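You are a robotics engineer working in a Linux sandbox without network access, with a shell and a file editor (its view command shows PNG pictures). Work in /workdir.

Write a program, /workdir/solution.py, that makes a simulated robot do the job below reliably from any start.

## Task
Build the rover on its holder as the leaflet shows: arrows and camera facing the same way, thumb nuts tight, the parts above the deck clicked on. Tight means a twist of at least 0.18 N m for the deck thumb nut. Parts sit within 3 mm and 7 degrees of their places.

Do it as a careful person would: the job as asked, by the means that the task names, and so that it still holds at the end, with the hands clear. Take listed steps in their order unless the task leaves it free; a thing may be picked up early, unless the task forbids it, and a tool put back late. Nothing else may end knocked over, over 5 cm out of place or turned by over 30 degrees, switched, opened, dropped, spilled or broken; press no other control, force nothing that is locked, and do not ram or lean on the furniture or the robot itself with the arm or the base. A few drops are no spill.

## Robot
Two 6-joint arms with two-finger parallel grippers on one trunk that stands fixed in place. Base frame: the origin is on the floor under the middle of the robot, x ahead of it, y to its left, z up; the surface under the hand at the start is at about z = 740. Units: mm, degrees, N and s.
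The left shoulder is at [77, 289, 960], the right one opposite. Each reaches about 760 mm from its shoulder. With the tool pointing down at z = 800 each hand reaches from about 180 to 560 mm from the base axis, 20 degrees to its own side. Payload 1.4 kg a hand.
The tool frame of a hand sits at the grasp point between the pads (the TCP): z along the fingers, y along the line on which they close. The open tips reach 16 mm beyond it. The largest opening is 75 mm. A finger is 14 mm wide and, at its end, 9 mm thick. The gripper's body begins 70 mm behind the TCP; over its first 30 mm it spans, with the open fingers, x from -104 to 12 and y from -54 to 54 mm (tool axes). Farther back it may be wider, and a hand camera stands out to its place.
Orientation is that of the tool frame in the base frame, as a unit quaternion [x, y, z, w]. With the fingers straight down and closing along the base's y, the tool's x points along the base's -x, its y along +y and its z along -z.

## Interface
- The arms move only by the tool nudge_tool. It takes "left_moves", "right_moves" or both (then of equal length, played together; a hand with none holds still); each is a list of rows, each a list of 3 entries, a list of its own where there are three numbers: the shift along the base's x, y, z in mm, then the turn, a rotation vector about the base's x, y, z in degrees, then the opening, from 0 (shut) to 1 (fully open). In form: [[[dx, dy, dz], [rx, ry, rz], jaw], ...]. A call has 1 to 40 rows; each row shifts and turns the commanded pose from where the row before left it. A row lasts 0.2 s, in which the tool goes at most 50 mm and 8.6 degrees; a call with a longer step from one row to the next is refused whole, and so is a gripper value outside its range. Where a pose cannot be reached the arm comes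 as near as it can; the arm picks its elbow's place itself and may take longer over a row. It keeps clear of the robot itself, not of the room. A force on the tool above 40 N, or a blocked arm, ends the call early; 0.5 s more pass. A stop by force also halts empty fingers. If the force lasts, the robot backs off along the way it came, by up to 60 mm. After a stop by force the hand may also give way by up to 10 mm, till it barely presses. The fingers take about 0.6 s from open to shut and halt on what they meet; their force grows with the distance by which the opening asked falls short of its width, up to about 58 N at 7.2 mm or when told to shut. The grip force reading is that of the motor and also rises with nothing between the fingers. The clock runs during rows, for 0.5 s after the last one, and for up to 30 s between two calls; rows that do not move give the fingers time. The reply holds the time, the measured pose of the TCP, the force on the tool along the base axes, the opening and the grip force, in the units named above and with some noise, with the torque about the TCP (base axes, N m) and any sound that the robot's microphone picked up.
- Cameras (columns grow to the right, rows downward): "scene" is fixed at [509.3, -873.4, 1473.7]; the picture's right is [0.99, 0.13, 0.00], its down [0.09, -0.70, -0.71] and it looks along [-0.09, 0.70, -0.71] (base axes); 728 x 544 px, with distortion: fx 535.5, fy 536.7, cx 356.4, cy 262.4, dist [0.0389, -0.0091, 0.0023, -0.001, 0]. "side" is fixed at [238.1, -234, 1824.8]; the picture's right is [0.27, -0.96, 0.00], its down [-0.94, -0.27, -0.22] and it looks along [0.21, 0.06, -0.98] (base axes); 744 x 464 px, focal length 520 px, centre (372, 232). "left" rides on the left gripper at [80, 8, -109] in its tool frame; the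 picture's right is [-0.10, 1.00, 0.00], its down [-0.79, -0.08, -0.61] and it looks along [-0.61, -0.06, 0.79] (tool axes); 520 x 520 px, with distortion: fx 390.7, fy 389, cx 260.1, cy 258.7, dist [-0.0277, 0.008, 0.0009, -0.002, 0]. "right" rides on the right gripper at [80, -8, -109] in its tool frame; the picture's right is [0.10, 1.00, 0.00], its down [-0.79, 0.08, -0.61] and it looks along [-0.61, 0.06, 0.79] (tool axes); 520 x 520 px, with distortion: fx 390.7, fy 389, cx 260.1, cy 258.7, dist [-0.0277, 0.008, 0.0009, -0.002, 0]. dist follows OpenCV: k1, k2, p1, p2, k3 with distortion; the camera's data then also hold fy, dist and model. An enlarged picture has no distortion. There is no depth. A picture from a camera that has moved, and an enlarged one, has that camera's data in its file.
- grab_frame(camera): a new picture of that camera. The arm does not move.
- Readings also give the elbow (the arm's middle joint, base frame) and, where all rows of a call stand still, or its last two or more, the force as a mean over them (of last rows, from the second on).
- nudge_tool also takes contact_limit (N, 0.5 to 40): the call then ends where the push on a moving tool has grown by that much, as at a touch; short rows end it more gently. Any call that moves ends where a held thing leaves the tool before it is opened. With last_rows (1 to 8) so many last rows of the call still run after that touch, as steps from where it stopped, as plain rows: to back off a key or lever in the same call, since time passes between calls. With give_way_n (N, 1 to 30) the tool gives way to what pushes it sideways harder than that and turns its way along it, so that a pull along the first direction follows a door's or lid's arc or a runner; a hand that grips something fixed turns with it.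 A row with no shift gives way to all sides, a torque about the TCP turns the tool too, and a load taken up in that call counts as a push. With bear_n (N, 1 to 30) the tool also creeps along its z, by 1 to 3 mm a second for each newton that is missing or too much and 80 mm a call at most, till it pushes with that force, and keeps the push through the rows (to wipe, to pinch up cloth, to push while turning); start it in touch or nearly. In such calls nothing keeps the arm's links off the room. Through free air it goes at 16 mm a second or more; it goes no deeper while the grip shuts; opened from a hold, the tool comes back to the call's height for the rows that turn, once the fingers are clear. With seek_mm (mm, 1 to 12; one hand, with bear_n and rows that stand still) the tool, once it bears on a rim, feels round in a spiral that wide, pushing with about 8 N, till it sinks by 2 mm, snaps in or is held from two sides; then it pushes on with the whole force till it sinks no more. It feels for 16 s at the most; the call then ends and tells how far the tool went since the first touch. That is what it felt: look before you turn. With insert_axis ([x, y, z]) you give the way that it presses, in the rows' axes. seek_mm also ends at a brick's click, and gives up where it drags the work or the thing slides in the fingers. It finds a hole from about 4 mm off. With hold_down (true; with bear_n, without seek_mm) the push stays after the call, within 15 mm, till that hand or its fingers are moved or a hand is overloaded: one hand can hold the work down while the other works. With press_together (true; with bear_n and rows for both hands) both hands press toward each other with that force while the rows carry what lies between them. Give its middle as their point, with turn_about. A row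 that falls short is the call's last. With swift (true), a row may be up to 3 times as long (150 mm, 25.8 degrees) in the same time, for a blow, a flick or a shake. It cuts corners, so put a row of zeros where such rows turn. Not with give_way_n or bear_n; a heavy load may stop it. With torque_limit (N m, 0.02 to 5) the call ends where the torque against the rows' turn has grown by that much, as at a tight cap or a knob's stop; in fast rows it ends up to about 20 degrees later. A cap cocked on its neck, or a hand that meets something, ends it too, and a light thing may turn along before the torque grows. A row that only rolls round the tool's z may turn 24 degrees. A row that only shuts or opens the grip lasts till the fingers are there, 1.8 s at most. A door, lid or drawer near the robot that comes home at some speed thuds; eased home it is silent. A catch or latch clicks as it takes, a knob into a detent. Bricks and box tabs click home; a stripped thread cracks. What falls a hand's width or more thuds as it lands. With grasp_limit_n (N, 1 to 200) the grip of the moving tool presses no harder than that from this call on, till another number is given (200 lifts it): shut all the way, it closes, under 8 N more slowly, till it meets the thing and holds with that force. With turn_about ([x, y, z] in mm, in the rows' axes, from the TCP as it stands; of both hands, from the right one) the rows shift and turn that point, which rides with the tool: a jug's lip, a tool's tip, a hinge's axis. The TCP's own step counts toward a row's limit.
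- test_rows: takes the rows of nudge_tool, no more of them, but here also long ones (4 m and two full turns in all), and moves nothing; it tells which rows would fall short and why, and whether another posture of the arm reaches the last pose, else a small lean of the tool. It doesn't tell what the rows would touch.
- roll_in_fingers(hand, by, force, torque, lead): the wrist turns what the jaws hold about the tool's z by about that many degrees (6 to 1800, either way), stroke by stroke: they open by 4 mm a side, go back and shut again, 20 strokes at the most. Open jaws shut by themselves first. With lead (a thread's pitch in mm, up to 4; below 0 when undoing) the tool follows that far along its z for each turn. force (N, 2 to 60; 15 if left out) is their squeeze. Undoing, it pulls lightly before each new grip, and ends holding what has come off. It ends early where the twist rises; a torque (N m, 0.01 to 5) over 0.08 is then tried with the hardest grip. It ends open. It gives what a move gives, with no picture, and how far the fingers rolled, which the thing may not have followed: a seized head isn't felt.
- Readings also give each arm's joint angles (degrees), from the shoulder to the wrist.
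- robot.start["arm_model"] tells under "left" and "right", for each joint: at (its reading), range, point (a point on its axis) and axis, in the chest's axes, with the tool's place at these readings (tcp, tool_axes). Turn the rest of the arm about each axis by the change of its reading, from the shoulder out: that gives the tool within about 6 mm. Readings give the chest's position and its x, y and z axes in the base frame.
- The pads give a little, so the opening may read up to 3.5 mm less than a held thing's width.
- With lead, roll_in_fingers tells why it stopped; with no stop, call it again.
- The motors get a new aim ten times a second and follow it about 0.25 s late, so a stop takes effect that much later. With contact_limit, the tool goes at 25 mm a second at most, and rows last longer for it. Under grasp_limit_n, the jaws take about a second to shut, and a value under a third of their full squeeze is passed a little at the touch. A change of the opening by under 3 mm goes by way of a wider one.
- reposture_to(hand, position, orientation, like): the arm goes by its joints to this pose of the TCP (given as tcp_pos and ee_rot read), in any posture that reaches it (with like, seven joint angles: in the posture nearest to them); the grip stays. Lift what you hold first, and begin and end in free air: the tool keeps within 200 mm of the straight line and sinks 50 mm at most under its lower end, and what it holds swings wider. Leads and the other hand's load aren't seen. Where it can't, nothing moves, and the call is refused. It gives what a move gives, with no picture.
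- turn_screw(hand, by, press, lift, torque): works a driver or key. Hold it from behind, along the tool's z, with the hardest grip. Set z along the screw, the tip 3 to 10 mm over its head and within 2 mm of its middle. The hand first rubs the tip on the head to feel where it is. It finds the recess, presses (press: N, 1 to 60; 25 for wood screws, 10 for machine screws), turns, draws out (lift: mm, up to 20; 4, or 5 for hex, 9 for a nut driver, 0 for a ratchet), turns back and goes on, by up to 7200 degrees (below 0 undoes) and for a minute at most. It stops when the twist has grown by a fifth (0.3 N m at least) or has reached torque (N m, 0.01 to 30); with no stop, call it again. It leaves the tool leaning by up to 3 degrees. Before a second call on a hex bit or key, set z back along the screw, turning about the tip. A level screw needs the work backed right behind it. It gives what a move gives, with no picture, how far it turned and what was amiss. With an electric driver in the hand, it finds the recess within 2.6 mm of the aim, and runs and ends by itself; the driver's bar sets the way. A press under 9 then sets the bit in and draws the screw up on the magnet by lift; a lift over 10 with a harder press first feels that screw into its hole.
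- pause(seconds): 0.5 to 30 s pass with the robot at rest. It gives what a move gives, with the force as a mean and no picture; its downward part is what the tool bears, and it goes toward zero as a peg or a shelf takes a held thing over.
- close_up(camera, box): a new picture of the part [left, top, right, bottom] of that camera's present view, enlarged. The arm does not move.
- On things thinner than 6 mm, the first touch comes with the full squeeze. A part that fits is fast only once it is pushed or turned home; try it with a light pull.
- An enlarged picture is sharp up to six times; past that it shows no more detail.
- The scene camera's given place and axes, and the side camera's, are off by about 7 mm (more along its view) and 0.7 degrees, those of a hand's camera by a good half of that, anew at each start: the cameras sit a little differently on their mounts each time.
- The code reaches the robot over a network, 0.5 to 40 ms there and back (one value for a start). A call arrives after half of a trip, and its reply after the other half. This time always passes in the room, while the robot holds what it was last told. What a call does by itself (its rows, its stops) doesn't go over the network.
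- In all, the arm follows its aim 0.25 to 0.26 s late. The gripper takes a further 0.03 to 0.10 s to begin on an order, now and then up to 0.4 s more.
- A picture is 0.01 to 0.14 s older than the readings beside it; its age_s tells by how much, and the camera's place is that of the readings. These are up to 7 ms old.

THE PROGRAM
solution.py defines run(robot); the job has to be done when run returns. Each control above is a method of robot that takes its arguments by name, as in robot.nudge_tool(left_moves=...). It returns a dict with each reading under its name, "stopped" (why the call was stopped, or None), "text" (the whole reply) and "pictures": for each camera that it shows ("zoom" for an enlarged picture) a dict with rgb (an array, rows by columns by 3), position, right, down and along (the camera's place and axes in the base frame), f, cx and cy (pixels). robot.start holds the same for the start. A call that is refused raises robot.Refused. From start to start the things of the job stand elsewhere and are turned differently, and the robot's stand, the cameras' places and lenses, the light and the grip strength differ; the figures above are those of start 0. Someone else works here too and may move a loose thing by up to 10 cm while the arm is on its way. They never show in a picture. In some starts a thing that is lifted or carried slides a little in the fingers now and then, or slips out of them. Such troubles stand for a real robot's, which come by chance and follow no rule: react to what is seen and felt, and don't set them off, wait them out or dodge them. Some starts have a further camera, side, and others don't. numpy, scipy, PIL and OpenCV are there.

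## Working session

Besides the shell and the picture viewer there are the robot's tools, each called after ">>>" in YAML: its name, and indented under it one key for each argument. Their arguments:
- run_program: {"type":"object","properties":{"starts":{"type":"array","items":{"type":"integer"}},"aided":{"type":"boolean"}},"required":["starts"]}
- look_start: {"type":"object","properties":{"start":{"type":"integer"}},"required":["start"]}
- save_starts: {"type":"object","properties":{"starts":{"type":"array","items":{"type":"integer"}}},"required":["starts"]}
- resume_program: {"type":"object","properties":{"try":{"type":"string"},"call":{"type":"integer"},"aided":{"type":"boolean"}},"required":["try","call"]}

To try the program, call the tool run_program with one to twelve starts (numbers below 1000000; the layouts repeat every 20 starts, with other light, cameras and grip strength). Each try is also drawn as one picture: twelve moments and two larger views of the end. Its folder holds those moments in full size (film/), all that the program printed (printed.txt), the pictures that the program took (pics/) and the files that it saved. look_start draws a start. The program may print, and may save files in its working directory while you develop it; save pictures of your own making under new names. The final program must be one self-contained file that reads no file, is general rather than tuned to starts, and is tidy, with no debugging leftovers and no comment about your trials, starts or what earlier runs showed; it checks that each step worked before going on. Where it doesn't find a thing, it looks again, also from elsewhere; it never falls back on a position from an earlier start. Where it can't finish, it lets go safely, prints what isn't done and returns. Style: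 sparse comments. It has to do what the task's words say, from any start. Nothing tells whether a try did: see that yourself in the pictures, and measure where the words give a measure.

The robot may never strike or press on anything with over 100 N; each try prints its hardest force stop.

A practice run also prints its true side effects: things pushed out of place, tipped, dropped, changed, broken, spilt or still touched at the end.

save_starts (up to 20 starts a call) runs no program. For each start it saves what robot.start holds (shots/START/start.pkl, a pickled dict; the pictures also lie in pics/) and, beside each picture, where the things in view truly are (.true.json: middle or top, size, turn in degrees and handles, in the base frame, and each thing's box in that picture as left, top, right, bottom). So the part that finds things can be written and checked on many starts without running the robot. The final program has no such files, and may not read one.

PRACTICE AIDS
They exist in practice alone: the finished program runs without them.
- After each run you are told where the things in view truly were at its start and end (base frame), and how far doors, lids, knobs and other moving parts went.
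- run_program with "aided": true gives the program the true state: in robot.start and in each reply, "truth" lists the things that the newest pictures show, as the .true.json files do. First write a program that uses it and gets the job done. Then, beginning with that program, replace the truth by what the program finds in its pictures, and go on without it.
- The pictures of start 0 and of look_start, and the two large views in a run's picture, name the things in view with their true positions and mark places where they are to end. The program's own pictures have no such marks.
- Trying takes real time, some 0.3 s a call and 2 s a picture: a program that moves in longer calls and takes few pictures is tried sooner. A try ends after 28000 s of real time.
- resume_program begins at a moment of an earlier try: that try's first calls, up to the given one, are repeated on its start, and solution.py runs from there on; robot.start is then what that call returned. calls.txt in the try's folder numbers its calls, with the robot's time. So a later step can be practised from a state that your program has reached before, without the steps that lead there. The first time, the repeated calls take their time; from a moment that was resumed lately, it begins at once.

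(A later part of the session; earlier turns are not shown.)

```bash
cd /workdir; cat src/50_plan.py
```

```text
# ---------------------------------------------------------------- planning

STEEPEST = 64.0
HOVER = 38.0
SUPPLE = 44.0


@functools.lru_cache(maxsize=None)
def field(shape):
    return Field(shape, *((1.0, 16) if shape is FINGER else (3.0, 45) if shape.radius > 80 else (1.5, 24)))


def in_frames(T, X):
    return (X.astype(np.float32) - T[:, None, :3, 3].astype(np.float32)) @ T[:, :3, :3].astype(np.float32)


def hand_room(T, gaps, fine, coarse):
    """How far the hand at the poses T is from the table and from points; its body counts as nearer than it is."""
    lowest = [(T[:, 2, None, :3] * shape.points).sum(-1) + T[:, 2, 3:] - TABLE for shape in (FINGER, BODY)]
    fingers = np.minimum(lowest[0], lowest[0] - 2 * T[:, 2, 1:2] * FINGER.points[:, 1]).min(1) - np.abs(T[:, 2, 1]) * gaps / 2
    X = in_frames(T, fine)
    X[..., 1] = np.abs(X[..., 1]) - np.reshape(gaps, (-1, 1)) / 2
    fingers = np.minimum(fingers, field(FINGER)(X).min(1, initial=15))
    body = np.minimum(lowest[1].min(1), field(BODY)(in_frames(T, coarse)).min(1, initial=42))
    return np.minimum(fingers, body / 2 - 2)


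def link_room(arm, q, points):
    """The same for the wrist and the forearm."""
    joints = chain(arm.side, q)[0][:, 2:5]
    X = np.concatenate([np.linspace(joints[:, 0], joints[:, 1], 6, axis=1), joints[:, 2:]], 1)
    distance = np.minimum(cKDTree(points).query(X, distance_upper_bound=120)[0], X[..., 2] - TABLE)
    return (distance.min(1) - 50) / 2


class Grasps:
    """Tool poses in a kind's frame: one row for each of its twins, one column for each sort of grasp."""

    def __init__(self, kind, poses, widths, costs):
        self.poses, self.widths, self.costs = kind.twins[:, None] @ np.array(poses), np.array(widths), np.array(costs)


@functools.lru_cache(maxsize=None)
def grasps_of(kind):
    poses, widths, costs = [], [], []
    for point, axis, width, cost in PINCHES[kind]:
        start = np.c_[np.roll(axis, -1), axis, np.roll(axis, 1)]
        for flip in (0, 180) if kind.period in (180, 360) else (0,):
            for depth, extra, first in ((9, 0, 0), (12.5, 0.35, 0)) + ((20, 1.5, 2.5),) * (kind is BUTTON):
                for R in start @ spin(1, np.arange(first, 360, 7.5)) @ spin(2, flip):
                    poses.append(pose(point - depth * R[:, 2], R))
                    widths.append(width)
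                    costs.append(cost + extra)
    poses, widths, own = np.array(poses), np.array(widths), kind.shape.cloud(4)
    X = in_frames(poses, own)
    body = field(BODY)(X).min(1)
    X[..., 1] = np.abs(X[..., 1]) - widths[:, None] / 2
    room = np.where(X[..., 1] > 1, field(FINGER)(X), 20).min(1)
    keep = (room > 2.5) & (body > 8)
    return Grasps(kind, poses[keep], widths[keep], (costs + 0.8 * ramp(-room, -8, -2.5) ** 2)[keep])


def effort(arm, tools, rise=HOVER, steepest=STEEPEST, ease=45.0, care=0.6, least_bend=0):
    """The cost of tool poses by their slant, a stretched elbow and the joints' ends; infinite out of reach."""
    slant = np.arccos(np.clip(-tools[..., 2, 2], -1, 1)) / DEG
    cost = np.full(slant.shape, np.inf)
    able = slant < steepest
    low, high = (arm.rough_joints(shifted(tools[able], lift * UP)) for lift in (0, rise))
    spare, bend = np.minimum(leeway(low), leeway(high)), np.minimum(low[:, 2], high[:, 2])
    strain = ramp(-spare, -12, 0) ** 2 + 1.5 * ramp(-bend, -64, -27) ** 2
    blind = tools[able][:, 0] @ [56, 0, -76, 1] < 185
    cost[able] = np.where((spare > 1.5) & (bend > least_bend), (slant[able] / ease) ** 2 + care * strain + blind, np.inf)
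    return cost


def turned_from(tool, tools):
    """From 0 for tools that point as this one does, to 1 from about 25 degrees on."""
    return ramp(3 - np.sum(tool[:3, :3] * tools[..., :3, :3], (-2, -1)), 0, 0.2)


def resembles(tool, tools):
    return (norm(tools[..., :3, 3] - tool[:3, 3]) < 12) & (turned_from(tool, tools) < 0.75)


class Site:
    """A thing at a pose where it is to be taken or left, and the room that the hand has there."""

    def __init__(self, world, thing, T, way_out=(HOVER * UP,), favoured=None, grasps=None, turning=False, **limits):
        self.thing, self.T, self.way_out = thing, T, np.array(way_out)
        self.favoured, self.turning, self.limits = favoured, turning, limits
        self.grasps = grasps or grasps_of(thing.kind)
        self.least = 0.3 if grasps else 1.5
        self.tools, middle = T @ self.grasps.poses, apply(T, thing.shape.centre)
        self.fine, self.coarse = world.points(middle, 125, 5, [thing]), world.points(middle, 420, 12, [thing])
        self.with_own = np.vstack([self.fine, apply(T, thing.shape.cloud(5))])
        self.efforts, self.rated = {}, {}

    def effort(self, arm):
        if arm not in self.efforts:
            cost = effort(arm, self.tools, self.way_out[-1, 2], **self.limits)
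            if self.turning:
                ahead = np.cumprod([np.roll(cost < np.inf, k, 0) for k in range(17)], 0).sum(0)
                cost += np.where(ahead > 3, 1.6 * ramp(-ahead, -17, -3) ** 2, np.inf)
            cost += sum(0.7 * resembles(tool, self.tools) for tool in self.thing.failures)
            if self.favoured is not None:
                cost += 0.4 * turned_from(self.favoured, self.tools)
            self.efforts[arm] = cost
        return self.efforts[arm]

    def rate(self, arm, sort):
        """The cheapest use of one sort of grasp here: cost, twin, opening, and the way by which the empty hand comes."""
        if (arm, sort) not in self.rated:
            base, best = self.effort(arm)[:, sort], (np.inf, 0, 0, None)
            for twin in np.argsort(base):
                if base[twin] >= best[0] - 0.05:
                    break
                room, opening, way = self.room(arm, self.tools[twin, sort], self.grasps.widths[sort])
                cost = base[twin] + 1.5 * ramp(-room, -8, 0) ** 2
                if room > self.least and cost < best[0]:
                    best = (cost, twin, opening, way)
            self.rated[arm, sort] = best
        return self.rated[arm, sort]

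    def room(self, arm, tool, width):
        shut = hand_room(tool[None], width, self.fine, self.coarse)[0]
        best = (-np.inf, 0, None)
        if shut < self.least:
            return best
        path = np.vstack([np.linspace(a, b, 4)[1:] for a, b in zip([np.zeros(3), *self.way_out], self.way_out)])
        shut = min(shut, hand_room(pose(tool[:3, 3] + path, tool[:3, :3]), width, self.fine, self.coarse).min(),
                   link_room(arm, arm.rough_joints(tool[None]), np.vstack([CHEST[:1], self.coarse]))[0])
        for spare, way in itertools.product((17, 9), (HOVER * UP, -HOVER * tool[:3, 2])):
            opening = min(width + spare, SPAN)
            tools = pose(tool[:3, 3] + np.linspace(0, 1, 5)[:, None] * way, tool[:3, :3])
            room = min(shut, hand_room(tools, opening, self.with_own, self.coarse).min())
            if room > best[0] + 0.5 and leeway(arm.rough_joints(tools[-1])) > 0.5:
                best = (room, opening, way)
            if best[0] >= min(shut, 6.5):
                break
        return best


class Move:
    """One way to take a thing from one site and leave it at another with the same grasp."""

    def __init__(self, arm, sort, start, end):
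        self.arm, self.thing, self.start, self.end = arm, start.thing, start, end
        self.cost, twin, self.opening, self.way_in = start.rate(arm, sort)
        self.grasp, self.width = start.grasps.poses[twin, sort], start.grasps.widths[sort]
        if self.cost < np.inf:
            self.cost += start.grasps.costs[sort] + self.end_at(end, sort, self.grasp)

    def end_at(self, site, sort, grasp):
        """Leave the thing at this site, if the hand has room there; gives the cost."""
        cost, twin, release, way_back = site.rate(self.arm, sort)
        if cost < np.inf:
            self.end, self.goal, self.release, self.way_back = site, site.tools[twin, sort] @ inv(grasp), release, way_back
        return cost


def best_move(arms, start, end, limit=np.inf):
    """The cheapest Move between two sites that costs less than the limit, if there is one."""
    base = np.array([start.effort(arm).min(0) + end.effort(arm).min(0) + start.grasps.costs for arm in arms])
    best = None
    for k, sort in zip(*np.unravel_index(np.argsort(base, None), base.shape)):
        if base[k, sort] >= limit - 0.05:
            break
        move = Move(arms[k], sort, start, end)
        if move.cost < limit:
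            best, limit = move, move.cost
    return best


def takeable(world, arms, thing):
    site = Site(world, thing, thing.T, way_out(world, thing))
    return any(min(usable(site, arm, site.effort(arm).min(0) + site.grasps.costs, 3).values(), default=9) < 4.5 for arm in arms)


def way_out(world, thing):
    """Shifts that take a thing off the table: straight up, else out from under what is over it first."""
    X = apply(inv(thing.T), world.points(thing.middle, thing.shape.radius + 100, 4, [thing]))
    back = thing.T[:3, :3].T

    def room(path):
        return field(thing.shape)(X - (path @ back.T)[:, None]).min(initial=20)

    least, rise = min(room(np.zeros((1, 3))), 3) - 0.1, np.linspace(4, HOVER, 9)[:, None] * UP
    if room(rise) >= least:
        return [HOVER * UP]
    for length in (10, 20, 32, 46, 62):
        ends = spin(2, np.arange(0, 360, 15))[:, :, 0] * length + 1.5 * UP
        rooms = [room(end + rise) * (room(np.linspace(0.3, 1, 5)[:, None] * end) >= least - 1.5) for end in ends]
        if max(rooms) > 5:
            return [ends[np.argmax(rooms)], ends[np.argmax(rooms)] + HOVER * UP]
    return [HOVER * UP]


def free_places(world, thing, rover):
    """Places on the open table where a thing can be put down, clear of the others and of the rover."""
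    xy = GRID[::8, ::8].reshape(-1, 2)
    radius = norm((thing.shape.points - thing.shape.centre)[:, :2] if thing.T[2, 2] > 0.9 else
                  thing.shape.points - thing.shape.centre).max()
    others = np.vstack([apply(T, shape.cloud(12))[:, :2] for shape, T in world.bodies(without=[thing])] +
                       [[spot[0]] for spot in world.doubts])
    room = np.minimum(np.minimum(cKDTree(others).query(xy)[0], norm(xy - rover[:2, 3]) - 128), on_map(world.open_table, xy))
    keep = (room > radius + 12) & (norm(xy[:, None] - SHOULDERS).min(1) < 560)
    return xy[keep], 0.5 * ramp(radius - room[keep], -45, -12)


def staged_move(world, arms, thing, start, seat, rover):
    """A Move to a place on the table from which the thing can go to its seat, or else one that brings it nearer to that."""
    kind, grasps = thing.kind, start.grasps
    places, crowding = free_places(world, thing, rover)
    errand = crowding + (norm(places - thing.middle[:2]) + norm(places - rover[:2, 3])) / 1500
    middling = crowding + np.abs(norm(places[:, None] - SHOULDERS) - 380).sum(1) / 500
    finals = {arm: usable(seat, arm, seat.effort(arm).min(0) + grasps.costs, 6) for arm in arms}
    upright = max((kind.twins[:, 2, :3] @ thing.T[2, :3]))
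    for down in sorted(kind.downs, key=lambda d: d[2]):
        for onward in (True, False) if down[2] == kind.downs[0, 2] else (False,):
            if not onward and -down[2] < upright + 0.3 and (down[2] != kind.downs[0, 2] or handy(thing)):
                continue
            order = np.argsort(errand if onward else middling)[:90 if onward else 25]
            yaws = np.arange(0, (kind.period or 1) if down[2] == -1 else 360, 20)
            poses = np.array([kind.resting(down, 0, 0, yaw) for yaw in yaws])
            poses = flat(0, 0, 0) @ pose(np.c_[places[order], 0 * order])[:, None] @ poses
            level = (np.arccos(np.clip(grasps.poses[..., :3, 2] @ down, -1, 1)).min(0) / DEG / 45) ** 2
            firsts = {arm: usable(start, arm, start.effort(arm).min(0) + grasps.costs + np.where(level < 2, level, np.inf), 10)
                      for arm in arms}
            cost = (errand if onward else middling)[order, None] + cheapest(firsts, poses, grasps)
            if onward:
                cost = cost + cheapest(finals, poses, grasps)
            best, limit = None, np.inf
            for i, j in list(zip(*np.unravel_index(np.argsort(cost, None), cost.shape)))[:14]:
                if cost[i, j] >= limit - 0.15:
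                    break
                site = Site(world, thing, poses[i, j])
                move = best_move(arms, start, site)
                after = move and onward and best_move(arms, site, seat)
                if move and (after or not onward):
                    total = (errand if onward else middling)[order[i]] + move.cost + (after.cost if onward else 0)
                    if total < limit:
                        best, limit = move, total
            if best:
                best.cost = limit + (0 if onward else 3)
                return best
    return None


def resting_site(world, arm, thing, rover, grasps):
    """A near place on the table where a thing can be left with the grasp that the hand has, upright if that can be."""
    kind = thing.kind
    places, crowding = free_places(world, thing, rover)
    errand = crowding + norm(places - thing.middle[:2]) / 400
    order = np.argsort(errand)[:40]
    for down in sorted(kind.downs, key=lambda d: d[2]):
        poses = np.array([kind.resting(down, 0, 0, yaw) for yaw in range(0, 360, 20)])
        poses = pose(np.c_[places[order], 0 * order])[:, None] @ poses
        cost = errand[order, None] + cheapest({arm: {0: 0}}, poses, grasps)
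        for i, j in list(zip(*np.unravel_index(np.argsort(cost, None), cost.shape)))[:25]:
            site = cost[i, j] < np.inf and Site(world, thing, poses[i, j], grasps=grasps)
            if site and site.rate(arm, 0)[0] < np.inf:
                return site
    return None


def handy(thing):
    return thing.T[2, 2] > 0.8 and norm(thing.middle[:2] - SHOULDERS).max() < 520


def usable(site, arm, base, count):
    """Some cheap sorts of grasp that work at a site, with their costs there."""
    found = {}
    for sort in np.argsort(base):
        if base[sort] == np.inf or len(found) == count:
            break
        if site.rate(arm, sort)[0] < np.inf:
            found[sort] = site.rate(arm, sort)[0] + site.grasps.costs[sort]
    return found


def cheapest(choices, poses, grasps):
    """For each pose of a thing, the least cost of reaching it with any of the arms' chosen sorts of grasp."""
    cost = np.full(poses.shape[:-2], np.inf)
    for arm, sorts in choices.items():
        for sort, own in sorts.items():
            cost = np.minimum(cost, own + effort(arm, poses[..., None, :, :] @ grasps.poses[:, sort]).min(-1))
    return cost


def fingertip_poses(thing, others):
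    """Tool poses that set the shut fingertips on top of a thing, with a cost for pressing far from its middle."""
    X, normals, _ = thing.shape.skin(2.5)
    X = X[(normals @ thing.T[2, :3] > 0.75) & ~thing.shape.hides(apply(inv(thing.T), thing.middle + 500 * UP), X)]
    X = apply(thing.T, X)
    support = (norm((X[:, None] - X) * [1, 1, 2]) < 6).sum(1)
    beside = np.where(others[:, 2] > X[:, 2:], norm(X[:, None, :2] - others[:, :2]), 20).min(1, initial=20)
    costs = (1.5 * (norm(X[:, :2] - thing.middle[:2]) / thing.shape.radius) ** 2 + 1.5 * ramp(-support, -15, -3) +
             3 * ramp(-beside, -10, -3))
    order = np.argsort(costs)
    order = order[np.sort(np.unique(np.floor(X[order] / 8), axis=0, return_index=True)[1])[:24]]
    way, slant, roll = (g.ravel() for g in np.meshgrid(range(0, 360, 20), (12, 28, 42, 53, 61), range(0, 360, 30)))
    R = spin(2, way) @ spin(1, 180 - slant) @ spin(2, roll)
    corners = square(7, 7, 16) @ R.transpose(0, 2, 1)
    weights = np.exp(-corners[..., 2:])
    lowest = (corners * weights).sum(1) / weights.sum(1)
    return pose(X[order, None] - lowest, R).reshape(-1, 4, 4), np.repeat(costs[order], len(R))


def drag_shifts(world, arms, thing, rover):
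    """Shifts along which a thing can slide, with a cost for ending far from the arms or close to other things."""
    X = apply(inv(thing.T), world.points(thing.middle, thing.shape.radius + 110, 5, [thing]))
    shifts = np.vstack([spin(2, np.arange(0, 360, 15))[:, :, 0] * length for length in (25, 50, 80)])
    path = np.linspace(0, 1, 7)[:, None, None] * shifts @ thing.T[:3, :3]
    room = field(thing.shape)(X - path[:, :, None]).min(-1, initial=22)
    ends = thing.middle + shifts
    free = (room.min(0) >= np.minimum(room[0], 5) - 1.6) & (on_map(world.open_table, ends) > thing.shape.radius)
    costs = (2 * ramp(-room[-1], -22, 0) + 2 * ramp(-norm(ends[:, :2] - rover[:2, 3]), -200, -100) +
             np.maximum(norm(ends[:, None, :2] - SHOULDERS).min(1) - 470, 0) / 30)
    for k in [k for k in np.argsort(costs) if free[k]][:8]:
        moved = Thing(thing.kind, shifted(thing.T, shifts[k]))
        costs[k] -= 1.5 * takeable(world.changed([thing], [moved]), arms, moved)
    return shifts[free], costs[free]


def best_drag(world, arms, thing, rover, favoured=None):
    """How to draw a thing into the open with the fingertips: the arm, the tool's pose, its way in, and the shift."""
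    fine, coarse = world.points(thing.middle, 190, 5, [thing]), world.points(thing.middle, 460, 12, [thing])
    near = np.vstack([fine[norm(fine - thing.middle) < 110], apply(thing.T, thing.shape.cloud(4))])
    shifts, outcomes = drag_shifts(world, arms, thing, rover)
    tools, pressing = fingertip_poses(thing, fine)
    pressing = pressing + sum(0.7 * resembles(tool, tools) for tool in thing.failures)
    if favoured is not None:
        pressing = pressing + 0.6 * turned_from(favoured, tools)
    best, limit = None, np.inf
    for arm in arms if len(shifts) else ():
        costs = pressing + effort(arm, tools, 22, ease=60)
        order = np.argsort(costs)[:min(np.isfinite(costs).sum(), 6000)]
        tried = 0
        for some in np.array_split(order, 1 + len(order) // 150) if len(order) else ():
            if costs[some[0]] + outcomes.min() >= limit or tried > 24:
                break
            rooms = hand_room(shifted(tools[some], 6.5 * UP), 0, near, coarse)
            for k, room in list(zip(some[rooms > 2.5], rooms[rooms > 2.5]))[::3][:6]:
                tried += 1
                tool, ways = tools[k], np.array([24 * UP, -24 * tools[k, :3, 2] + 6 * UP])
                way = max(ways, key=lambda w: hand_room(pose(tool[:3, 3] + np.outer([0.5, 1], w), tool[:3, :3]), 0, near, coarse).min())
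                path = pose(tool[:3, 3] + np.array([0.15, 0.4, 0.7, 1])[:, None, None] * shifts, tool[:3, :3])
                rooms = hand_room(shifted(path, 4 * UP).reshape(-1, 4, 4), 0, fine, coarse).reshape(4, -1).min(0)
                able = (rooms > 2) & (leeway(arm.rough_joints(path)).min(0) > 1)
                total = np.where(able, costs[k] + outcomes + 1.5 * ramp(-rooms, -8, 0) ** 2, np.inf)
                if total.min() < limit and link_room(arm, arm.rough_joints(tool[None]), np.vstack([CHEST[:1], coarse]))[0] > 2:
                    best, limit = (arm, tool, way, shifts[np.argmin(total)]), total.min()
    return best


def route(world, arm, q, held=None, hold=None):
    """Joint angles that lead to q, as low as leaves room for the hand and what it holds."""
    points = world.points(np.array([400, 0, 800]), 1000, 12, [held])
    between = arm.tool_at(np.linspace(arm.q, q, 3 + int(np.abs(q - arm.q).max() / 6)))
    ends = between[[0, -1], :3, 3]
    best = (-np.inf, None)
    for height in np.arange(ends[:, 2].min(), 1130, 20):
        up, down = (np.arange(12, height - z, 24)[:, None] * UP for z in ends[:, 2])
        across = shifted(between, np.maximum(height - between[:, 2, 3:], 0) * UP)
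        tools = [shifted(between[0], d) for d in up] + list(across[1:-1]) + [shifted(between[-1], d) for d in down[::-1]]
        way = np.vstack([arm.nearest_joints(np.array(tools)), q])
        path = np.vstack([arm.q, way])
        steps = 1 + (norm(np.diff(arm.tool_at(path)[:, :3, 3], axis=0)) // 16).astype(int)
        path = np.vstack([np.linspace(a, b, n + 1)[:-1] for a, b, n in zip(path, path[1:], steps)] + [q])
        tools = arm.tool_at(path)
        near = points[cKDTree(tools[:, :3, 3]).query(points, distance_upper_bound=420)[0] < 420]
        near = np.vstack([CHEST[:1], near])
        room = np.minimum(hand_room(tools, max(arm.gap, arm.jaw), near, near), link_room(arm, path, near))
        if held:
            T = tools @ hold
            lowest = apply(T, held.shape.points)[..., 2].min(1) - TABLE
            room = np.minimum(room, np.minimum(field(held.shape)(in_frames(T, near)).min(1), lowest) * 0.7)
        away = norm(tools[:, None, :3, 3] - ends) + np.abs(path[:, None] - path[[0, -1]]).max(-1)
        wanted = np.minimum(13, (room[[0, -1]] - 2.5 + 0.1 * away).min(1))
        margin = (room - wanted).min()
        if margin > best[0] + 0.5:
            best = (margin, way)
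        if margin >= 0:
            return way
    return best[1]
```

```bash
cd /workdir; cat src/70_skills.py src/75_fit_in.py
```

```text
# ---------------------------------------------------------------- taking and leaving things

def centred(hold, grasp):
    """The nearest pose in the hand that the closed fingers allow."""
    off = pose_twist(hold @ grasp)
    return twist_pose(off * [1, 0, 1, 0, 1, 0]) @ inv(grasp)


def close(A, B, shift, turn):
    off = pose_twist(inv(A) @ B)
    return norm(off[:3]) < shift and norm(off[3:]) < turn


class Handler(Seeker):
    def approach(self, move):
        """Bring the open hand over the thing and look; gives the move as it can be made from there."""
        arm, thing = move.arm, move.thing
        self.use(arm)
        for _ in range(3):
            above = shifted(thing.T @ move.grasp, move.way_in + 22 * UP)
            arm.jaw = min(move.opening + 10, SPAN)
            if not self.travel(arm, arm.nearest_joints(above[None])[0]):
                break
            self.locate(arm, thing)
            better = best_move([arm], Site(self.world, thing, thing.T, way_out(self.world, thing), above), move.end)
            if better is None:
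                break
            move = better
            if close(above, shifted(thing.T @ move.grasp, move.way_in + 22 * UP), 22, 18):
                return move
        thing.fail(thing.T @ move.grasp)
        return None

    def reach(self, move):
        """Lower the fingers round the thing; tells whether they stand well."""
        arm, thing = move.arm, move.thing
        arm.jaw = move.opening
        arm.glide([shifted(thing.T @ move.grasp, share * move.way_in) for share in (1, 0.7, 0.35)], 50)
        for tolerance in (0, 1, 1.3, 1.8):
            view, others = self.look(arm), self.world.bodies(thing.middle, 110, [thing])
            prior = information(thing.T, (3, 3, 0.5 if thing.kind is not DRIVE else 1), (1, 1, 2), about=thing.shape.centre)
            fit = refine(view, thing.shape, thing.T, prior, grounded(thing.kind, thing.T), others, (12, 8, 5, 4, 3, 2.5))
            off = pose_twist(inv(arm.tool) @ fit.T @ move.grasp)
            say('at grasp', off, fit.found, fit.match, view=view, item=(thing.shape, fit.T))
            if fit.found < 0.35 or fit.match < 0.4 or arm.stopped or tolerance and off[2] > 7:
                return False
            thing.T = fit.T
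            if np.all(np.abs(off) < tolerance * np.array([2, 2.2, 2, 2.5, 4, 2.5])):
                return True
            arm.glide([thing.T @ move.grasp], 25)
        return False

    def grip(self, move):
        """Close the fingers on the thing; tells whether the hand has it."""
        move = self.approach(move)
        if move is None:
            return False
        arm, thing = move.arm, move.thing
        if self.reach(move):
            self.hold = centred(inv(arm.tool) @ thing.T, move.grasp)
            arm.set_jaw(0)
            say('closed', arm.gap - move.width)
            if -4.5 < arm.gap - move.width < 3:
                self.held, self.move = thing, move
                arm.load = (WEIGHTS.get(thing.kind, 0.15), apply(self.hold, thing.shape.centre))
                return True
            arm.set_jaw(move.opening)
        thing.fail(thing.T @ move.grasp)
        arm.glide([shifted(arm.tool, move.way_in)])
        return False

    def take(self, move):
        """Pick the thing up; tells whether the hand has it."""
        if not self.grip(move):
            return False
        self.active.glide([shifted(self.active.tool, shift) for shift in self.move.start.way_out], hold=0)
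        self.check_grip()
        return True

    def drag(self, thing):
        """Draw a thing that no hand can take into the open, but not a button by its cap; tells whether that could be done."""
        if thing.kind is BUTTON and thing.T[2, 2] > 0.7:
            return False
        plan = best_drag(self.world, self.arms, thing, self.chassis.T)
        for _ in range(3):
            if plan is None:
                return False
            arm, tool, way_in, shift = plan
            self.use(arm)
            arm.jaw, above = 0.0, shifted(tool, way_in + 14 * UP)
            say('== drag', thing.kind.name, thing.middle, arm.name, arm.rough_joints(tool), shift, arm.robot.t)
            self.travel(arm, arm.nearest_joints(above[None])[0])
            self.locate(arm, thing)
            plan = best_drag(self.world, [arm], thing, self.chassis.T, tool)
            if plan and close(above, shifted(plan[1], plan[2] + 14 * UP), 25, 20):
                break
        else:
            return False
        arm, tool, way_in, shift = plan
        arm.glide([shifted(tool, share * way_in) for share in (1, 0.4)], 40)
        arm.glide([shifted(tool, -6 * UP)], 20)
        say('pressed', arm.tool[:3, 3] - tool[:3, 3], view=self.look(arm), item=(thing.shape, thing.T))
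        path = np.linspace(0, 1, 2 + int(norm(shift) / 5))[1:, None] * shift
        arm.rub(pose(arm.tool[:3, 3] + path, tool[:3, :3]), apply(tool, [0, 0, 16]), 3.5)
        moved = (arm.tool[:3, 3] - tool[:3, 3]) * [1, 1, 0]
        say('dragged', arm.tool[:3, 3] - tool[:3, 3], shift)
        arm.glide([shifted(arm.tool, way_in), shifted(arm.tool, way_in + 14 * UP)])
        thing.T, thing.failures, thing.misses = shifted(thing.T, moved), thing.failures + [tool], 0
        self.locate(arm, thing)
        return True

    def check_grip(self):
        arm, thing = self.active, self.held
        thing.T = arm.tool @ self.hold
        if arm.gap < self.move.width - 7:
            self.held, arm.load = None, NO_LOAD
            raise self.lose(thing)

    def carry(self, T):
        """Bring the held thing to a pose, or as near to it as the arm can."""
        arm = self.active
        self.travel(arm, arm.nearest_joints((T @ inv(self.hold))[None])[0])
        self.check_grip()

    def lower(self, goal, heights, speed):
        """Move the held thing straight through some heights over its goal; gives its offset from that."""
        self.active.glide([shifted(goal, z * UP) @ inv(self.hold) for z in heights], speed, point=goal[:3, 3])
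        self.check_grip()
        off = np.r_[self.held.T[:3, 3] - goal[:3, 3], pose_twist(inv(goal) @ self.held.T)[3:]]
        say('   at', off)
        return off

    def measure_hold(self, view):
        """Find how the thing sits in the fingers now; tells whether the view showed that."""
        arm, thing, grasp = self.active, self.held, self.move.grasp
        tool, others = arm.tool, self.world.bodies(thing.middle, 60, [thing])

        def pulled(hold, sideways=3.0):
            T, across = tool @ centred(hold, grasp), unit(np.cross(tool[:3, 1], UP))
            axes = np.c_[across, tool[:3, 1], np.cross(across, tool[:3, 1])]
            prior = information(T, (sideways, 0.6, 3), (0.8, 4, 0.8), axes, apply(grasp, [0, 0, 9]))
            return refine(view, thing.shape, tool @ hold, prior, T, others, (10, 7, 5, 4, 3, 2.5))

        fit = pulled(self.hold, 0.4 if thing.shape.radius < 30 else 3)
        if fit.found < 0.62:
            turns = pose((0, 0, 9)) @ pose(R=spin(1, np.arange(-48, 49, 6))) @ pose((0, 0, -9))
            poses = slide(view, thing.shape, tool @ turns @ self.hold, 14, level=False)[:4]
            other = max((pulled(inv(tool) @ T) for T in poses), key=lambda f: f.found)
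            fit = other if other.found > max(fit.found + 0.08, 0.5) else fit
        say('hold', pose_twist(inv(tool) @ fit.T @ grasp), fit.found, fit.match, fit.seen, view=view, item=(thing.shape, fit.T))
        if fit.found > 0.35:
            self.hold, thing.T = inv(tool) @ fit.T, fit.T
        return fit.found > 0.35

    def as_held(self):
        """The grasp that the hand really has."""
        return Grasps(self.held.kind, [inv(self.hold)], [self.move.width], [0])

    def open_hand(self):
        arm = self.active
        arm.load = NO_LOAD
        arm.relax()
        arm.set_jaw(self.move.release)
        self.held = None

    def let_go(self):
        self.open_hand()
        self.active.glide([shifted(self.active.tool, self.move.way_back)])

    def put_down(self, planned=True):
        """Leave the held thing on the table: where the move meant it to go if that can be, else at the nearest free place."""
        arm, thing, move = self.active, self.held, self.move
        for _ in range(3):
            if not planned:
                site = resting_site(self.world, arm, thing, self.chassis.T, self.as_held())
                if site is None:
                    raise Unfinished(f'there is no place to put the {thing.kind.name} down')
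                move.end_at(site, 0, inv(self.hold))
            before = self.hold
            self.carry(shifted(move.goal, 30 * UP))
            self.measure_hold(self.look(arm))
            planned = close(before, self.hold, 6, 6)
            if planned:
                break
        self.lower(move.goal, (16, -7), 30)
        self.let_go()
        thing.T, thing.misses = pose(np.r_[thing.T[:2, 3], move.goal[2, 3]], move.goal[:3, :3]), 0


# ---------------------------------------------------------------- fitting parts

TIGHT = 0.34


class Fitter(Handler):
    def sight(self, view, base, goal):
        """The goal as this arm must reach for it, going by where the view shows its base."""
        others = self.world.bodies(base.middle, 60, [base])
        prior = information(base.T, (3, 3, 2), (0.4, 0.4, 0.6), about=apply(inv(base.T), goal[:3, 3]))
        fit = refine(view, base.shape, base.T, prior, blockers=others, reaches=(12, 9, 6, 4, 3, 2.5), count=500)
        if fit.found < 0.45:
            T = slide(view, base.shape, [base.T], 9, others)[0]
            other = refine(view, base.shape, T, prior, base.T, others, (9, 6, 4, 3, 2.5), 500)
            fit = max(fit, other, key=lambda f: f.found)
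        say('base', pose_twist(inv(goal) @ fit.T @ inv(base.T) @ goal), fit.found, fit.seen, view=view, item=(base.shape, fit.T))
        return fit.T @ inv(base.T) @ goal if fit.found > 0.3 else None

    def rehearse(self, step, base, move):
        """Sight the base from where the hand will hold a part that hides it."""
        arm = move.arm
        self.travel(arm, arm.nearest_joints(shifted(move.goal @ move.grasp, step.hover * UP)[None])[0])
        goal = self.sight(self.look(arm), base, move.goal)
        if goal is not None:
            move.end = step.site(self.world, move.thing, goal, favoured=goal @ move.grasp)

    def goal_in(self, view, base):
        return self.move.goal if self.held.kind is DECK else self.sight(view, base, self.move.goal)

    def line_up(self, step, base):
        """Hold the thing over its seat and measure both; gives the goal, or None if this grasp will not do."""
        arm, thing, move = self.active, self.held, self.move
        for _ in range(3):
            if not close(thing.T, shifted(move.goal, step.hover * UP), 9, 4):
                self.carry(shifted(move.goal, step.hover * UP))
            view = self.look(arm)
            if not self.measure_hold(view):
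                return None
            site = step.site(self.world, thing, move.end.T, favoured=move.goal @ inv(self.hold), grasps=self.as_held())
            if move.end_at(site, 0, inv(self.hold)) == np.inf:
                return None
            if close(thing.T, shifted(move.goal, step.hover * UP), 12, 9):
                return self.goal_in(view, base)
        return None

    def insert(self, step, base):
        """Put the held thing into its seat and make it fast; tells whether that worked."""
        arm, thing = self.active, self.held
        for attempt in range(5):
            goal = self.line_up(step, base)
            if goal is None:
                return False
            arm.sounds = ''
            off = self.lower(shifted(goal, OFFSET(step, attempt)), (step.depth + 10, step.depth - 8), 25)
            rim = off[2] - step.depth
            entered = off[2] < step.entered and norm(off[:2]) < 4.5
            if not entered and rim < 7:
                entered = self.feel_for_hole(step, goal) or step.kind is NUT
            if entered and self.make_fast(step, base, goal):
                return True
            self.withdraw(step, goal)
            if abs(rim) < 5 and thing.shape.radius < 30:
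                self.hold = inv(arm.tool) @ shifted(thing.T, self.misjudged(0.7 * rim))
        return False

    def make_fast(self, step, base, goal):
        finish = {NUT: self.screw, BUTTON: self.twist_on}.get(step.kind, self.press_home)
        return finish(step, base, pose(np.r_[self.held.T[:2, 3], goal[2, 3]], goal[:3, :3]))

    def withdraw(self, step, goal):
        self.active.relax()
        self.lower(pose(np.r_[self.held.T[:2, 3], goal[2, 3]], self.held.T[:3, :3]), [step.hover], 60)

    def misjudged(self, height):
        """Where the held thing really is if it touches so much too high: the camera errs along its line of sight."""
        sight = self.held.middle - (self.active.tool @ self.active.camera)[:3, 3]
        return -height * sight / min(sight[2], -0.5 * norm(sight))

    def feel_for_hole(self, step, goal):
        """Slide the held thing round on the rim in a widening spiral; tells whether it dropped in."""
        arm, thing = self.active, self.held
        rim = thing.T[2, 3]
        if BUILTIN(step):
            arm.seek(6, 4)
            self.check_grip()
            say('   seek', thing.T[:3, 3] - goal[:3, 3], rim - goal[2, 3])
            return thing.T[2, 3] < rim - step.drop
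        middle = goal[:3, 3] - self.misjudged(np.clip(rim - goal[2, 3] - step.depth, -4, 4) / 2) * (thing.shape.radius < 30)
        for turns in np.arange(0, 3, 0.5)[:, None] + np.linspace(0, 0.5, 7)[1:]:
            points = np.r_[middle[:2], rim] + spin(2, -360 * turns)[:, :, 0] * (0.8 + 1.3 * turns[:, None])
            arm.rub(pose(points, goal[:3, :3]) @ inv(self.hold), middle, 3.0)
            self.check_grip()
            say('   rub', thing.T[:3, 3] - goal[:3, 3], points[-1] - goal[:3, 3])
            if thing.T[2, 3] < rim - step.drop:
                return True
        return False

    def press_home(self, step, base, goal):
        """Guide the entered thing down and press it in; on the deck it must click and bear a light pull."""
        arm, thing = self.active, self.held
        for height in (step.depth - 22, -1):
            if -2 < height < thing.T[2, 3] - goal[2, 3] - 4:
                off = self.lower(goal, [height], 35)
                if off[2] > height + 5.5 or norm(off[:2]) > 4.5:
                    return False
        for force in (4,) if step.base is CHASSIS else (7, 11, 16):
            if 'snap' not in arm.sounds:
                arm.push(-force * UP, goal[:3, 3])
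                self.check_grip()
        if not self.seated(base):
            return False
        return step.base is CHASSIS or self.bears_pull(goal)

    def bears_pull(self, goal):
        arm = self.active
        arm.relax()
        before = arm.tool[2, 3]
        arm.glide([shifted(arm.tool, 7 * UP)], 20)
        self.check_grip()
        rise = arm.tool[2, 3] - before
        say('pull', rise, arm.sounds)
        arm.relax()
        return rise < 3.5

    def seated(self, base):
        view = self.look(self.active)
        self.measure_hold(view)
        goal = self.goal_in(view, base)
        off = pose_twist(inv(self.move.goal if goal is None else goal) @ self.held.T)
        say('seated', off)
        return norm(off[:2]) < 6 and off[2] < (8 if self.held.kind is SPACER else 3.2) and norm(off[3:5]) < 4

    def arc(self, goal, grasp):
        """Joint angles for the longest clockwise turn about the goal's axis, in steps of 3 degrees."""
        arm, site = self.active, self.move.end
        tools = goal @ pose(R=spin(2, np.arange(240, -241, -3.0))) @ grasp
        q = arm.joints_for(tools)
        room = hand_room(tools, self.move.width + 12, site.fine, site.coarse)
        ends = np.r_[-1, np.nonzero((leeway(q) < 3) | (q[:, 2] < SUPPLE - 3) | (room < min(1, room[80] - 0.5)))[0], len(q)]
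        return q[ends[ends < 80].max() + 1:ends[ends > 80].min()]

    def ahead(self, arc):
        """What is left of an arc."""
        return arc[np.argmin(np.abs(arc[:, 5] - self.active.q[5])) + 1:]

    def twist_on(self, step, base, goal):
        """Turn the button on its peg until its square socket drops over that."""
        for turn in range(0, 106, 7):
            aim = goal @ flat(0, 0, 0, -turn)
            if leeway(self.active.joints_for(aim @ inv(self.hold))) < 1:
                break
            if self.lower(aim, [1], 25)[2] < 3.2:
                return self.press_home(step, base, aim)
        return False

    def screw(self, step, base, goal):
        """Start the nut on its thread, then run it down stroke by stroke and tighten it."""
        arm, move = self.active, self.move
        stroke = arm.paced(self.ahead(self.arc(self.held.T, inv(self.hold))), 90)
        arm.follow(stroke, 2, joint_torques(arm.side, stroke, -3 * UP, goal[:3, 3]), torque_limit=0.15)
        self.check_grip()
        say('started', self.held.T[:3, 3] - goal[:3, 3], len(stroke))
        if not self.bears_pull(goal):
            return False
        goal = pose(np.r_[self.held.T[:2, 3], goal[2, 3]], goal[:3, :3])
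        self.held.T, turned = goal, 0
        arc = self.arc(shifted(goal, 2 * UP), move.grasp)
        while turned < 3600:
            self.open_hand()
            arm.refresh(250)
            arm.go(arc[len(arc) - len(self.ahead(arc)) - 1::-1], 100)
            arm.set_jaw(0)
            say('regrip', arm.gap - move.width, turned, (arm.tool @ inv(move.grasp))[:3, 3] - goal[:3, 3])
            if abs(arm.gap - move.width) > 5:
                self.let_go()
                raise self.lose(move.thing)
            turned += 3 * len(arc)
            while len(self.ahead(arc)) > 2 and not arm.go(self.ahead(arc), 100 if turned < 1800 else 70, torque_limit=0.1):
                if self.tighten(arc):
                    return True
            say('stroke', 100 * arm.torque)
        raise Unfinished('a thumb nut did not get tight')

    def tighten(self, arc):
        """Turn on in small steps while the nut resists; tells whether it is tight."""
        arm = self.active
        for count, q in enumerate(self.ahead(arc)):
            arm.follow([q], hold=3)
            say('tighten', arm.q[5], arm.aim[5] - arm.q[5], 100 * arm.torque, arm.gap)
            if arm.torque[2] > TIGHT:
                return True
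            if count > 2 and arm.torque[2] < 0.12:
                break
        return False
```

```bash
cd /workdir; cat src/80_main.py; cat tools/harness.py; cat solution.py; cat /tmp/stub.py; ls tools dev
```

```text
# ---------------------------------------------------------------- the job

class Job(Fitter):
    def base_of(self, step):
        return self.chassis if step.base is CHASSIS else self.fitted[step.base, 0]

    def open_seats(self, step):
        return {k: self.base_of(step).T @ seat for k, seat in enumerate(step.seats) if (step.kind, k) not in self.fitted}

    def foresee(self, step):
        """The parts as they will sit by the time of a step, and that step's seats."""
        bases, parts = {CHASSIS: self.chassis.T}, []
        for earlier in STEPS:
            seats = bases[earlier.base] @ np.array(earlier.seats)
            if earlier is step:
                return parts, seats
            bases[earlier.kind] = seats[0]
            parts += [Thing(earlier.kind, T) for T in seats]

    def set_aside(self, thing):
        """Bring a thing to a place where the rover will not be in the way; tells whether there was a way to."""
        step = next(step for step in STEPS if step.kind is thing.kind)
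        parts, seats = self.foresee(step)
        later, start = self.world.changed([], parts), Site(self.world, thing, thing.T, way_out(self.world, thing))
        move = thing.misses < 3 and staged_move(later, self.arms, thing, start, step.site(later, thing, seats[0]), self.chassis.T)
        if not move:
            return self.drag(thing)
        say('== aside', thing.kind.name, thing.middle, move.arm.name, move.cost, move.goal[:3, 3], self.arms[0].robot.t)
        if self.take(move):
            self.put_down()
        return True

    def missing(self, kind):
        return KIT.get(kind, 1) - sum(fitted is kind for fitted, _ in self.fitted) - len(self.world.loose(kind))

    def make_room(self, step):
        """Find a step's parts, and bring out those that the growing rover would put beyond the hands."""
        world, kinds = self.world, [earlier.kind for earlier in STEPS[:STEPS.index(step)]]
        if self.missing(step.kind) > 0:
            self.hunt(step.kind, KIT.get(step.kind, 1), dropped=False)
        for _ in range(7):
            checkpoint(self, step)
            later = world.changed([t for t in world.things if t.loose and t.kind in kinds], self.foresee(step)[0])
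            hemmed = [t for t in world.loose(step.kind)
                      if norm(t.middle - self.chassis.middle) < NEAR and not takeable(later, self.arms, t)]
            try:
                if not any(map(self.set_aside, hemmed)):
                    return
            except Lost as lost:
                self.recover(*lost.args)

    def recover(self, thing):
        say('LOST', thing.kind.name, thing.middle)
        if self.missing(thing.kind) > 0:
            self.hunt(thing.kind, len(self.world.loose(thing.kind)) + 1, thing.middle)

    def free(self, things):
        """Change the place of one of the things, or else of a neighbour that may be in the way."""
        neighbours = [other for thing in things for other in self.world.near(thing.middle, 60, things) if other.loose]
        if not any(map(self.drag, things)) and not any(map(self.set_aside, neighbours)):
            raise Unfinished(f'a {things[0].kind.name} lies where no hand can take it')

    def advance(self, step):
        """Fit one part, or at least bring it where it can be fitted from."""
        world, base, seats = self.world, self.base_of(step), self.open_seats(step)
        if not world.loose(step.kind) and not self.hunt(step.kind, 1):
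            raise Unfinished(f'a {step.kind.name} was not found')
        things = world.loose(step.kind)
        move, k = half_done(world, self.arms, step, things, seats)
        started = move is not None
        if not started:
            move, k = choose(world, self.arms, step, things, seats, self.chassis.T)
            if move is None or move.thing.misses > 2:
                return self.free(things if move is None else [move.thing])
        thing = move.thing
        say('==', step.kind.name, thing.middle, move.arm.name, 'seat', k, move.cost, angle((thing.T @ move.grasp)[:3, 2], -UP), angle((move.goal @ move.grasp)[:3, 2], -UP), self.arms[0].robot.t, started)
        if step.kind is DECK and k is not None:
            self.rehearse(step, base, move)
        if not (self.grip(move) if started else self.take(move)):
            return None
        if k is None:
            return self.put_down()
        if started and self.finish_off(step, base) or self.insert(step, base):
            self.let_go()
            thing.T, thing.loose, self.fitted[step.kind, k] = seats[k], False, thing
            return None
        thing.failures.append(self.move.goal @ self.move.grasp)
        return self.put_down(planned=False)

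    def finish_off(self, step, base):
        """Make a part fast that was found on its seat, or else lift it off that."""
        move, self.active.sounds = self.move, ''
        move.goal = min(move.goal @ step.kind.twins, key=lambda T: norm(pose_twist(inv(T) @ self.held.T)[3:]))
        if self.make_fast(step, base, move.goal):
            return True
        self.withdraw(step, move.goal)
        return False

    def inspect(self, plate):
        """Look over the parts on a plate, and count out again those that are not in their seats."""
        world = self.world
        unseen = {key: t for key, t in self.fitted.items() if t.middle[2] > plate.T[2, 3] and t is not plate}
        for view in self.peer(plate.middle + 20 * UP, 300, 6):
            T = self.sight(view, plate, plate.T)
            for key, thing in list(unseen.items()) if T is not None else ():
                seat = T @ inv(plate.T) @ thing.T
                fit = refine(view, thing.shape, seat, information(seat, 1.5, 1.5), blockers=world.bodies(thing.middle, 130, [thing]))
                say('inspect', thing.kind.name, pose_twist(inv(seat) @ fit.T), fit.found, fit.match, fit.seen, view=view, item=(thing.shape, fit.T))
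                if fit.found > 0.45 and fit.match > 0.55 and fit.seen > 0.4 and close(seat, fit.T, 3.5, 6):
                    del unseen[key]
            if not unseen:
                break
        for key in unseen:
            say('NOT SEATED', key[0].name)
            world.things.remove(self.fitted.pop(key))
        return not unseen

    def carry_out(self, step):
        for _ in range(10 + 6 * len(step.seats)):
            checkpoint(self, step)
            if not self.open_seats(step):
                return
            try:
                self.advance(step)
            except Lost as lost:
                self.recover(*lost.args)
        raise Unfinished(f'the {step.kind.name} could not be fitted')

    def build(self):
        for step in STEPS[1:]:
            self.make_room(step)
        for steps in (STEPS[:3], STEPS[3:]):
            for _ in range(3):
                for step in steps:
                    self.carry_out(step)
                if self.inspect(self.fitted.get((DECK, 0), self.chassis)):
                    break
            else:
                raise Unfinished('not all parts were seen in their seats')
import sys,os,pickle,copyreg,time,json,traceback,io
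import lib
from lib import *
np.set_printoptions(suppress=True,precision=2,linewidth=170)
NAMED={k:v for k,v in vars(lib).items() if isinstance(v,Kind)}
NAMED.update({k+'.shape':v.shape for k,v in list(NAMED.items())})
IDS={id(v):k for k,v in NAMED.items()}
class Pk(pickle.Pickler):
    def persistent_id(self,o):
        if isinstance(o,Spy): return 'robot'
        return IDS.get(id(o))
def dump(o,f):
    with open(f,'wb') as h: Pk(h).dump(o)
def load(f,robot=None):
    class U(pickle.Unpickler):
        def persistent_load(self,k): return robot if k=='robot' else NAMED[k]
    return U(open(f,'rb')).load()
class Spy:
    def __init__(s,robot,n=0): s.r=robot; s.n=n; s.start=robot.start; s.Refused=robot.Refused; s.t=robot.start.get('time',0); s.log=[]
    def __getattr__(s,k):
        f=getattr(s.r,k)
        def g(**kw):
            s.n+=1; r=f(**kw); s.t=r.get('time',s.t); s.last=r if 'left_tcp_pos' in r else s.last
            s.log.append((s.n,k,kw,{a:b for a,b in r.items() if a!='pictures'}))
            if k not in('close_up','grab_frame') and heard(r['text']): say(k,'TEXT',heard(r['text']))
            return r
        return g
CUR={}
START=int(os.getcwd().split('start')[1]) if '_start' in os.getcwd() else None
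def fmt(x):
    if isinstance(x,np.ndarray): return '['+' '.join(f'{v:.1f}' for v in x.ravel())+']'
    return f'{x:.2f}' if isinstance(x,(float,np.floating)) else str(x)
def say(*a,view=None,item=None):
    spy=CUR.get('spy'); n=spy.n if spy else 0; line=f'{n} '+' '.join(map(fmt,a))
    if 'log' in CUR: CUR['log'].write(line+'\n'); CUR['log'].flush()
    else: print(line)
    if view is not None and spy:
        os.makedirs('views',exist_ok=True); V=CUR.setdefault('view',[None,[]])
        if V[0] is not view: V[:]=[view,[]]
        V[1].append((line,item)); dump((dict(rgb=view.rgb,f=view.f[0],fy=view.f[1],cx=view.c[0]+.5,cy=view.c[1]+.5),view.T,view.wood,view.blockers,V[1]),f'views/{n}.pkl')
def checkpoint(job,step=None):
    if 'spy' in CUR: dump(job,f"ck{CUR['spy'].n}.pkl")
def heard(t): return ' '.join(l for l in t.split('\n') if not l.startswith(('left_','right_','left joints','right joints','time','chest','stops so')))[:400]
lib.heard=heard; lib.say=say; lib.checkpoint=checkpoint
def getview(run,n):
    p,T,w,bl,items=load(f'/workdir/runs/{run}/views/{n}.pkl'); return View(p,T,w,bl),items
def begin(robot):
    """a Job, fresh or from the checkpoint named in /workdir/resume.txt (run call)"""
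    CUR['log']=open('say.txt','w')
    if robot.start['time']>0:
        run,n=[l.split() for l in open('/workdir/resume.txt') if l.split()[0].endswith(f'start{START}')][-1]; spy=CUR['spy']=Spy(robot,int(n)); f=f'/workdir/runs/{run}/ck{n}.pkl'
        if os.path.exists(f): job=load(f,spy)
        else:
            job=load(f"/tmp/w{run.split('start')[1]}.pkl",spy)
        job.__class__=Job; job.__dict__.setdefault('fitted',{}); job.__dict__.setdefault('held',None); job.__dict__.setdefault('hold',None)
        for a in job.arms:
            a.robot=spy; a.sounds=''; a.read(robot.start); a.__dict__.pop('sag',None); a.__dict__.setdefault('load',(0.,np.zeros(3)))
    else:
        spy=CUR['spy']=Spy(robot); job=Job(spy); job.survey()
    return job
def finish():
    spy=CUR['spy']; dump(spy.log,'calls.pkl'); print('calls',spy.n,'cpu',round(time.process_time()))
lib.NEAR=260; lib.OFFSET=lambda step,attempt:np.zeros(3); lib.BUILTIN=lambda step:False
import sys; sys.path[:0]=['/workdir','/workdir/tools']
from harness import *
import resource
def run(robot):
    try:
        job=begin(robot); lib.NEAR=2000
        for step in STEPS[1:]:
            job.make_room(step)
            if job.arms[0].robot.t>560: break
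        print('DONE',step.kind.name,[(k.name,job.missing(k)) for k in KIT if job.missing(k)])
    except Unfinished as e: print('UNFINISHED',e)
    except Exception: print(traceback.format_exc()[-700:])
    finish(); print('rss',resource.getrusage(0).ru_maxrss//1024)
import sys; sys.path[:0]=['/workdir','/workdir/tools']
from harness import *
def run(robot):
    try:
        job=begin(robot)
        if robot.start['time']>0:
            for a in job.arms: a.synchronise()
        job.build(); job.travel(job.active,PARK); print('DONE')
    except Unfinished as e: print('UNFINISHED',e)
    except Exception: print(traceback.format_exc()[-500:])
    finish()
dev:
cal2.pkl
collect.py
d.py
drift.py
e.py
f.py
fake.py
fitp.py
fric.py
ident.py
models.py
plans.py
stock.py
t.py
worlds.py

tools:
__pycache__
aims.py
build.sh
calls.py
dev0.py
dv.py
ed.py
harness.py
kin0.py
lay.py
mont.py
plot.py
show.py
```

```bash
cd /workdir; cat dev/worlds.py dev/fake.py tools/show.py py tools/build.sh tools/ed.py; ls runs | tail -12; du -sh runs
```

```text
from harness import *
from dv import KIND,true_pose,mont
from lay import truth
sys.path.insert(0,'dev'); from stock import frame,draw,CH
import glob
def world(s):
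    own=True
    if os.path.exists(f'/tmp/w{s}.pkl'): b=load(f'/tmp/w{s}.pkl')
    elif os.path.exists(f'runs/033_start{s}/ck56.pkl'): b=load(f'runs/033_start{s}/ck56.pkl')
    else: b=load('/tmp/w1.pkl'); own=False
    w=b.world; b.__class__=Job; b.fitted={}; b.held=None
    c=CH.get(s%20,(450,-130,-90))
    if not own:
        F=frame(1,b); w.things=[b.chassis]; w.furniture=CHEST; w.doubts=[]; b.chassis.T=F@flat(c[0],c[1],768,c[2])@flat(0,4,0)
        w.open_table=CELL*distance_transform_edt((GRID[...,0]>175)&(GRID[...,0]<850)&(GRID[...,1]>-700)&(GRID[...,1]<480))
    elif abs(wrap(yaw_of(b.chassis.T)-c[2]))>20: b.chassis.T=b.chassis.T@flat(0,0,0,round(wrap(c[2]-yaw_of(b.chassis.T))/60)*60)
    F=frame(s,b); b.chassis.T[2,3]=CHASSIS_TOP
    for th in list(w.things):
        if th.loose and not [t for t in truth(s) if KIND.get(t['name']) is th.kind and norm(apply(F,t['centre'])-th.middle)<18]: w.things.remove(th)
    for t in truth(s):
        k=KIND.get(t['name'])
        if k in PINCHES and not [th for th in w.things if th.kind is k and norm(apply(F,t['centre'])-th.middle)<18]: w.things.append(Thing(k,F@true_pose(t)))
    for th in w.things:
        th.failures=[]; th.misses=0
        if th.loose and th.kind is not DRIVE or th.kind is REST: th.T[2,3]+=TABLE-apply(th.T,th.shape.points)[:,2].min()
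    return b
if __name__=='__main__':
    ims=[]
    for s in range(20):
        b=world(s); ims.append(cv2.resize(draw(b)[20:,40:-40],None,fx=.6,fy=.6,interpolation=cv2.INTER_AREA))
        print(s,[(t.kind.name[-6:],'far',int(norm(t.middle[:2]-SHOULDERS).min()),int(t.middle[1])) for t in b.world.things if t.loose and norm(t.middle[:2]-SHOULDERS).min()>675],
          [(t.kind.name[-6:],'near',int(norm(t.middle[:2]-b.chassis.T[:2,3]))) for t in b.world.things if t.loose and norm(t.middle[:2]-b.chassis.T[:2,3])<150])
    mont(ims,'v/a.png',4,labels=[str(s) for s in range(20)])
# offline: planning part of make_room for all layouts
from harness import *
sys.path.insert(0,'dev'); from worlds import world
class R: t=0
for s in map(int,sys.argv[1:]):
    b=world(s); w=b.world; out=[]; t0=time.time(); lib.say=lambda *a,**k:None
    for a in b.arms: a.robot=R
    def take(m): b.move=m; out.append(f'{m.thing.kind.name[-6:]}>{m.arm.name[0]}{m.cost:.1f}'); return True
    def put(planned=True): b.move.thing.T=b.move.goal
    def drag(th):
        r=best_drag(w,b.arms,th,b.chassis.T); out.append(f'{th.kind.name[-6:]} drag {r[3][:2].round() if r else "**NONE**"}')
        if r: th.T=shifted(th.T,r[3])
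        return bool(r)
    b.take,b.put_down,b.drag=take,put,drag; b.hunt=lambda *a,**k:False
    for st in STEPS[1:]: b.make_room(st)
    out.append(f'| {time.time()-t0:.0f}s |'); n=0
    try:
      for st in STEPS:
        for i in range(12):
            seats=b.open_seats(st)
            if not seats: break
            m,k=choose(w,b.arms,st,w.loose(st.kind),seats,b.chassis.T)
            if m is None: b.free(w.loose(st.kind)); continue
            n+=1; m.thing.T=m.goal
            if m.cost>4.4: out.append(f'{st.kind.name[-6:]} c{m.cost:.1f}')
            if k is not None: m.thing.T=seats[k]; m.thing.loose=False; b.fitted[st.kind,k]=m.thing
        else: out.append('**LOOP**'); break
    except Unfinished as e: out.append(f'**{e}**')
    print(s,n,f'{time.time()-t0:.0f}s','; '.join(out),flush=True)
from harness import *
from dv import ov,mont,overlay
run=sys.argv[1]; ims=[]; lab=[]; size=int(os.environ.get('S',520))
for n in sys.argv[2:]:
    v,items=getview(run,n); it=[i for _,i in items if i]
    ims.append(ov(v,it[:1] if os.environ.get('Z') else it,size) if it else v.rgb); lab.append(items[0][0][:60])
mont(ims,'v/a.png',min(len(ims),1600//size),labels=lab)
#!/bin/bash
cd /workdir; tools/build.sh; OMP_NUM_THREADS=1 OPENBLAS_NUM_THREADS=1 PYTHONPATH=$PYTHONPATH:/workdir/tools:/workdir exec python3 "$@"
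#!/bin/bash
cd /workdir; cat src/*.py > lib.py
import re
def sub(f,a,b,n=1):
    s=open(f).read(); assert a in s,(f,a[:60]); open(f,'w').write(s.replace(a,b) if n==0 else s.replace(a,b,n))
def between(f,a,b,new):
    s=open(f).read(); i=s.index(a); j=s.index(b,i) if b else len(s); open(f,'w').write(s[:i]+new+s[j:])
033_start5
033_start9
034_start100
034_start103
034_start106
034_start107
034_start110
034_start111
034_start112
034_start113
034_start117
034_start118
2.1G	runs
```

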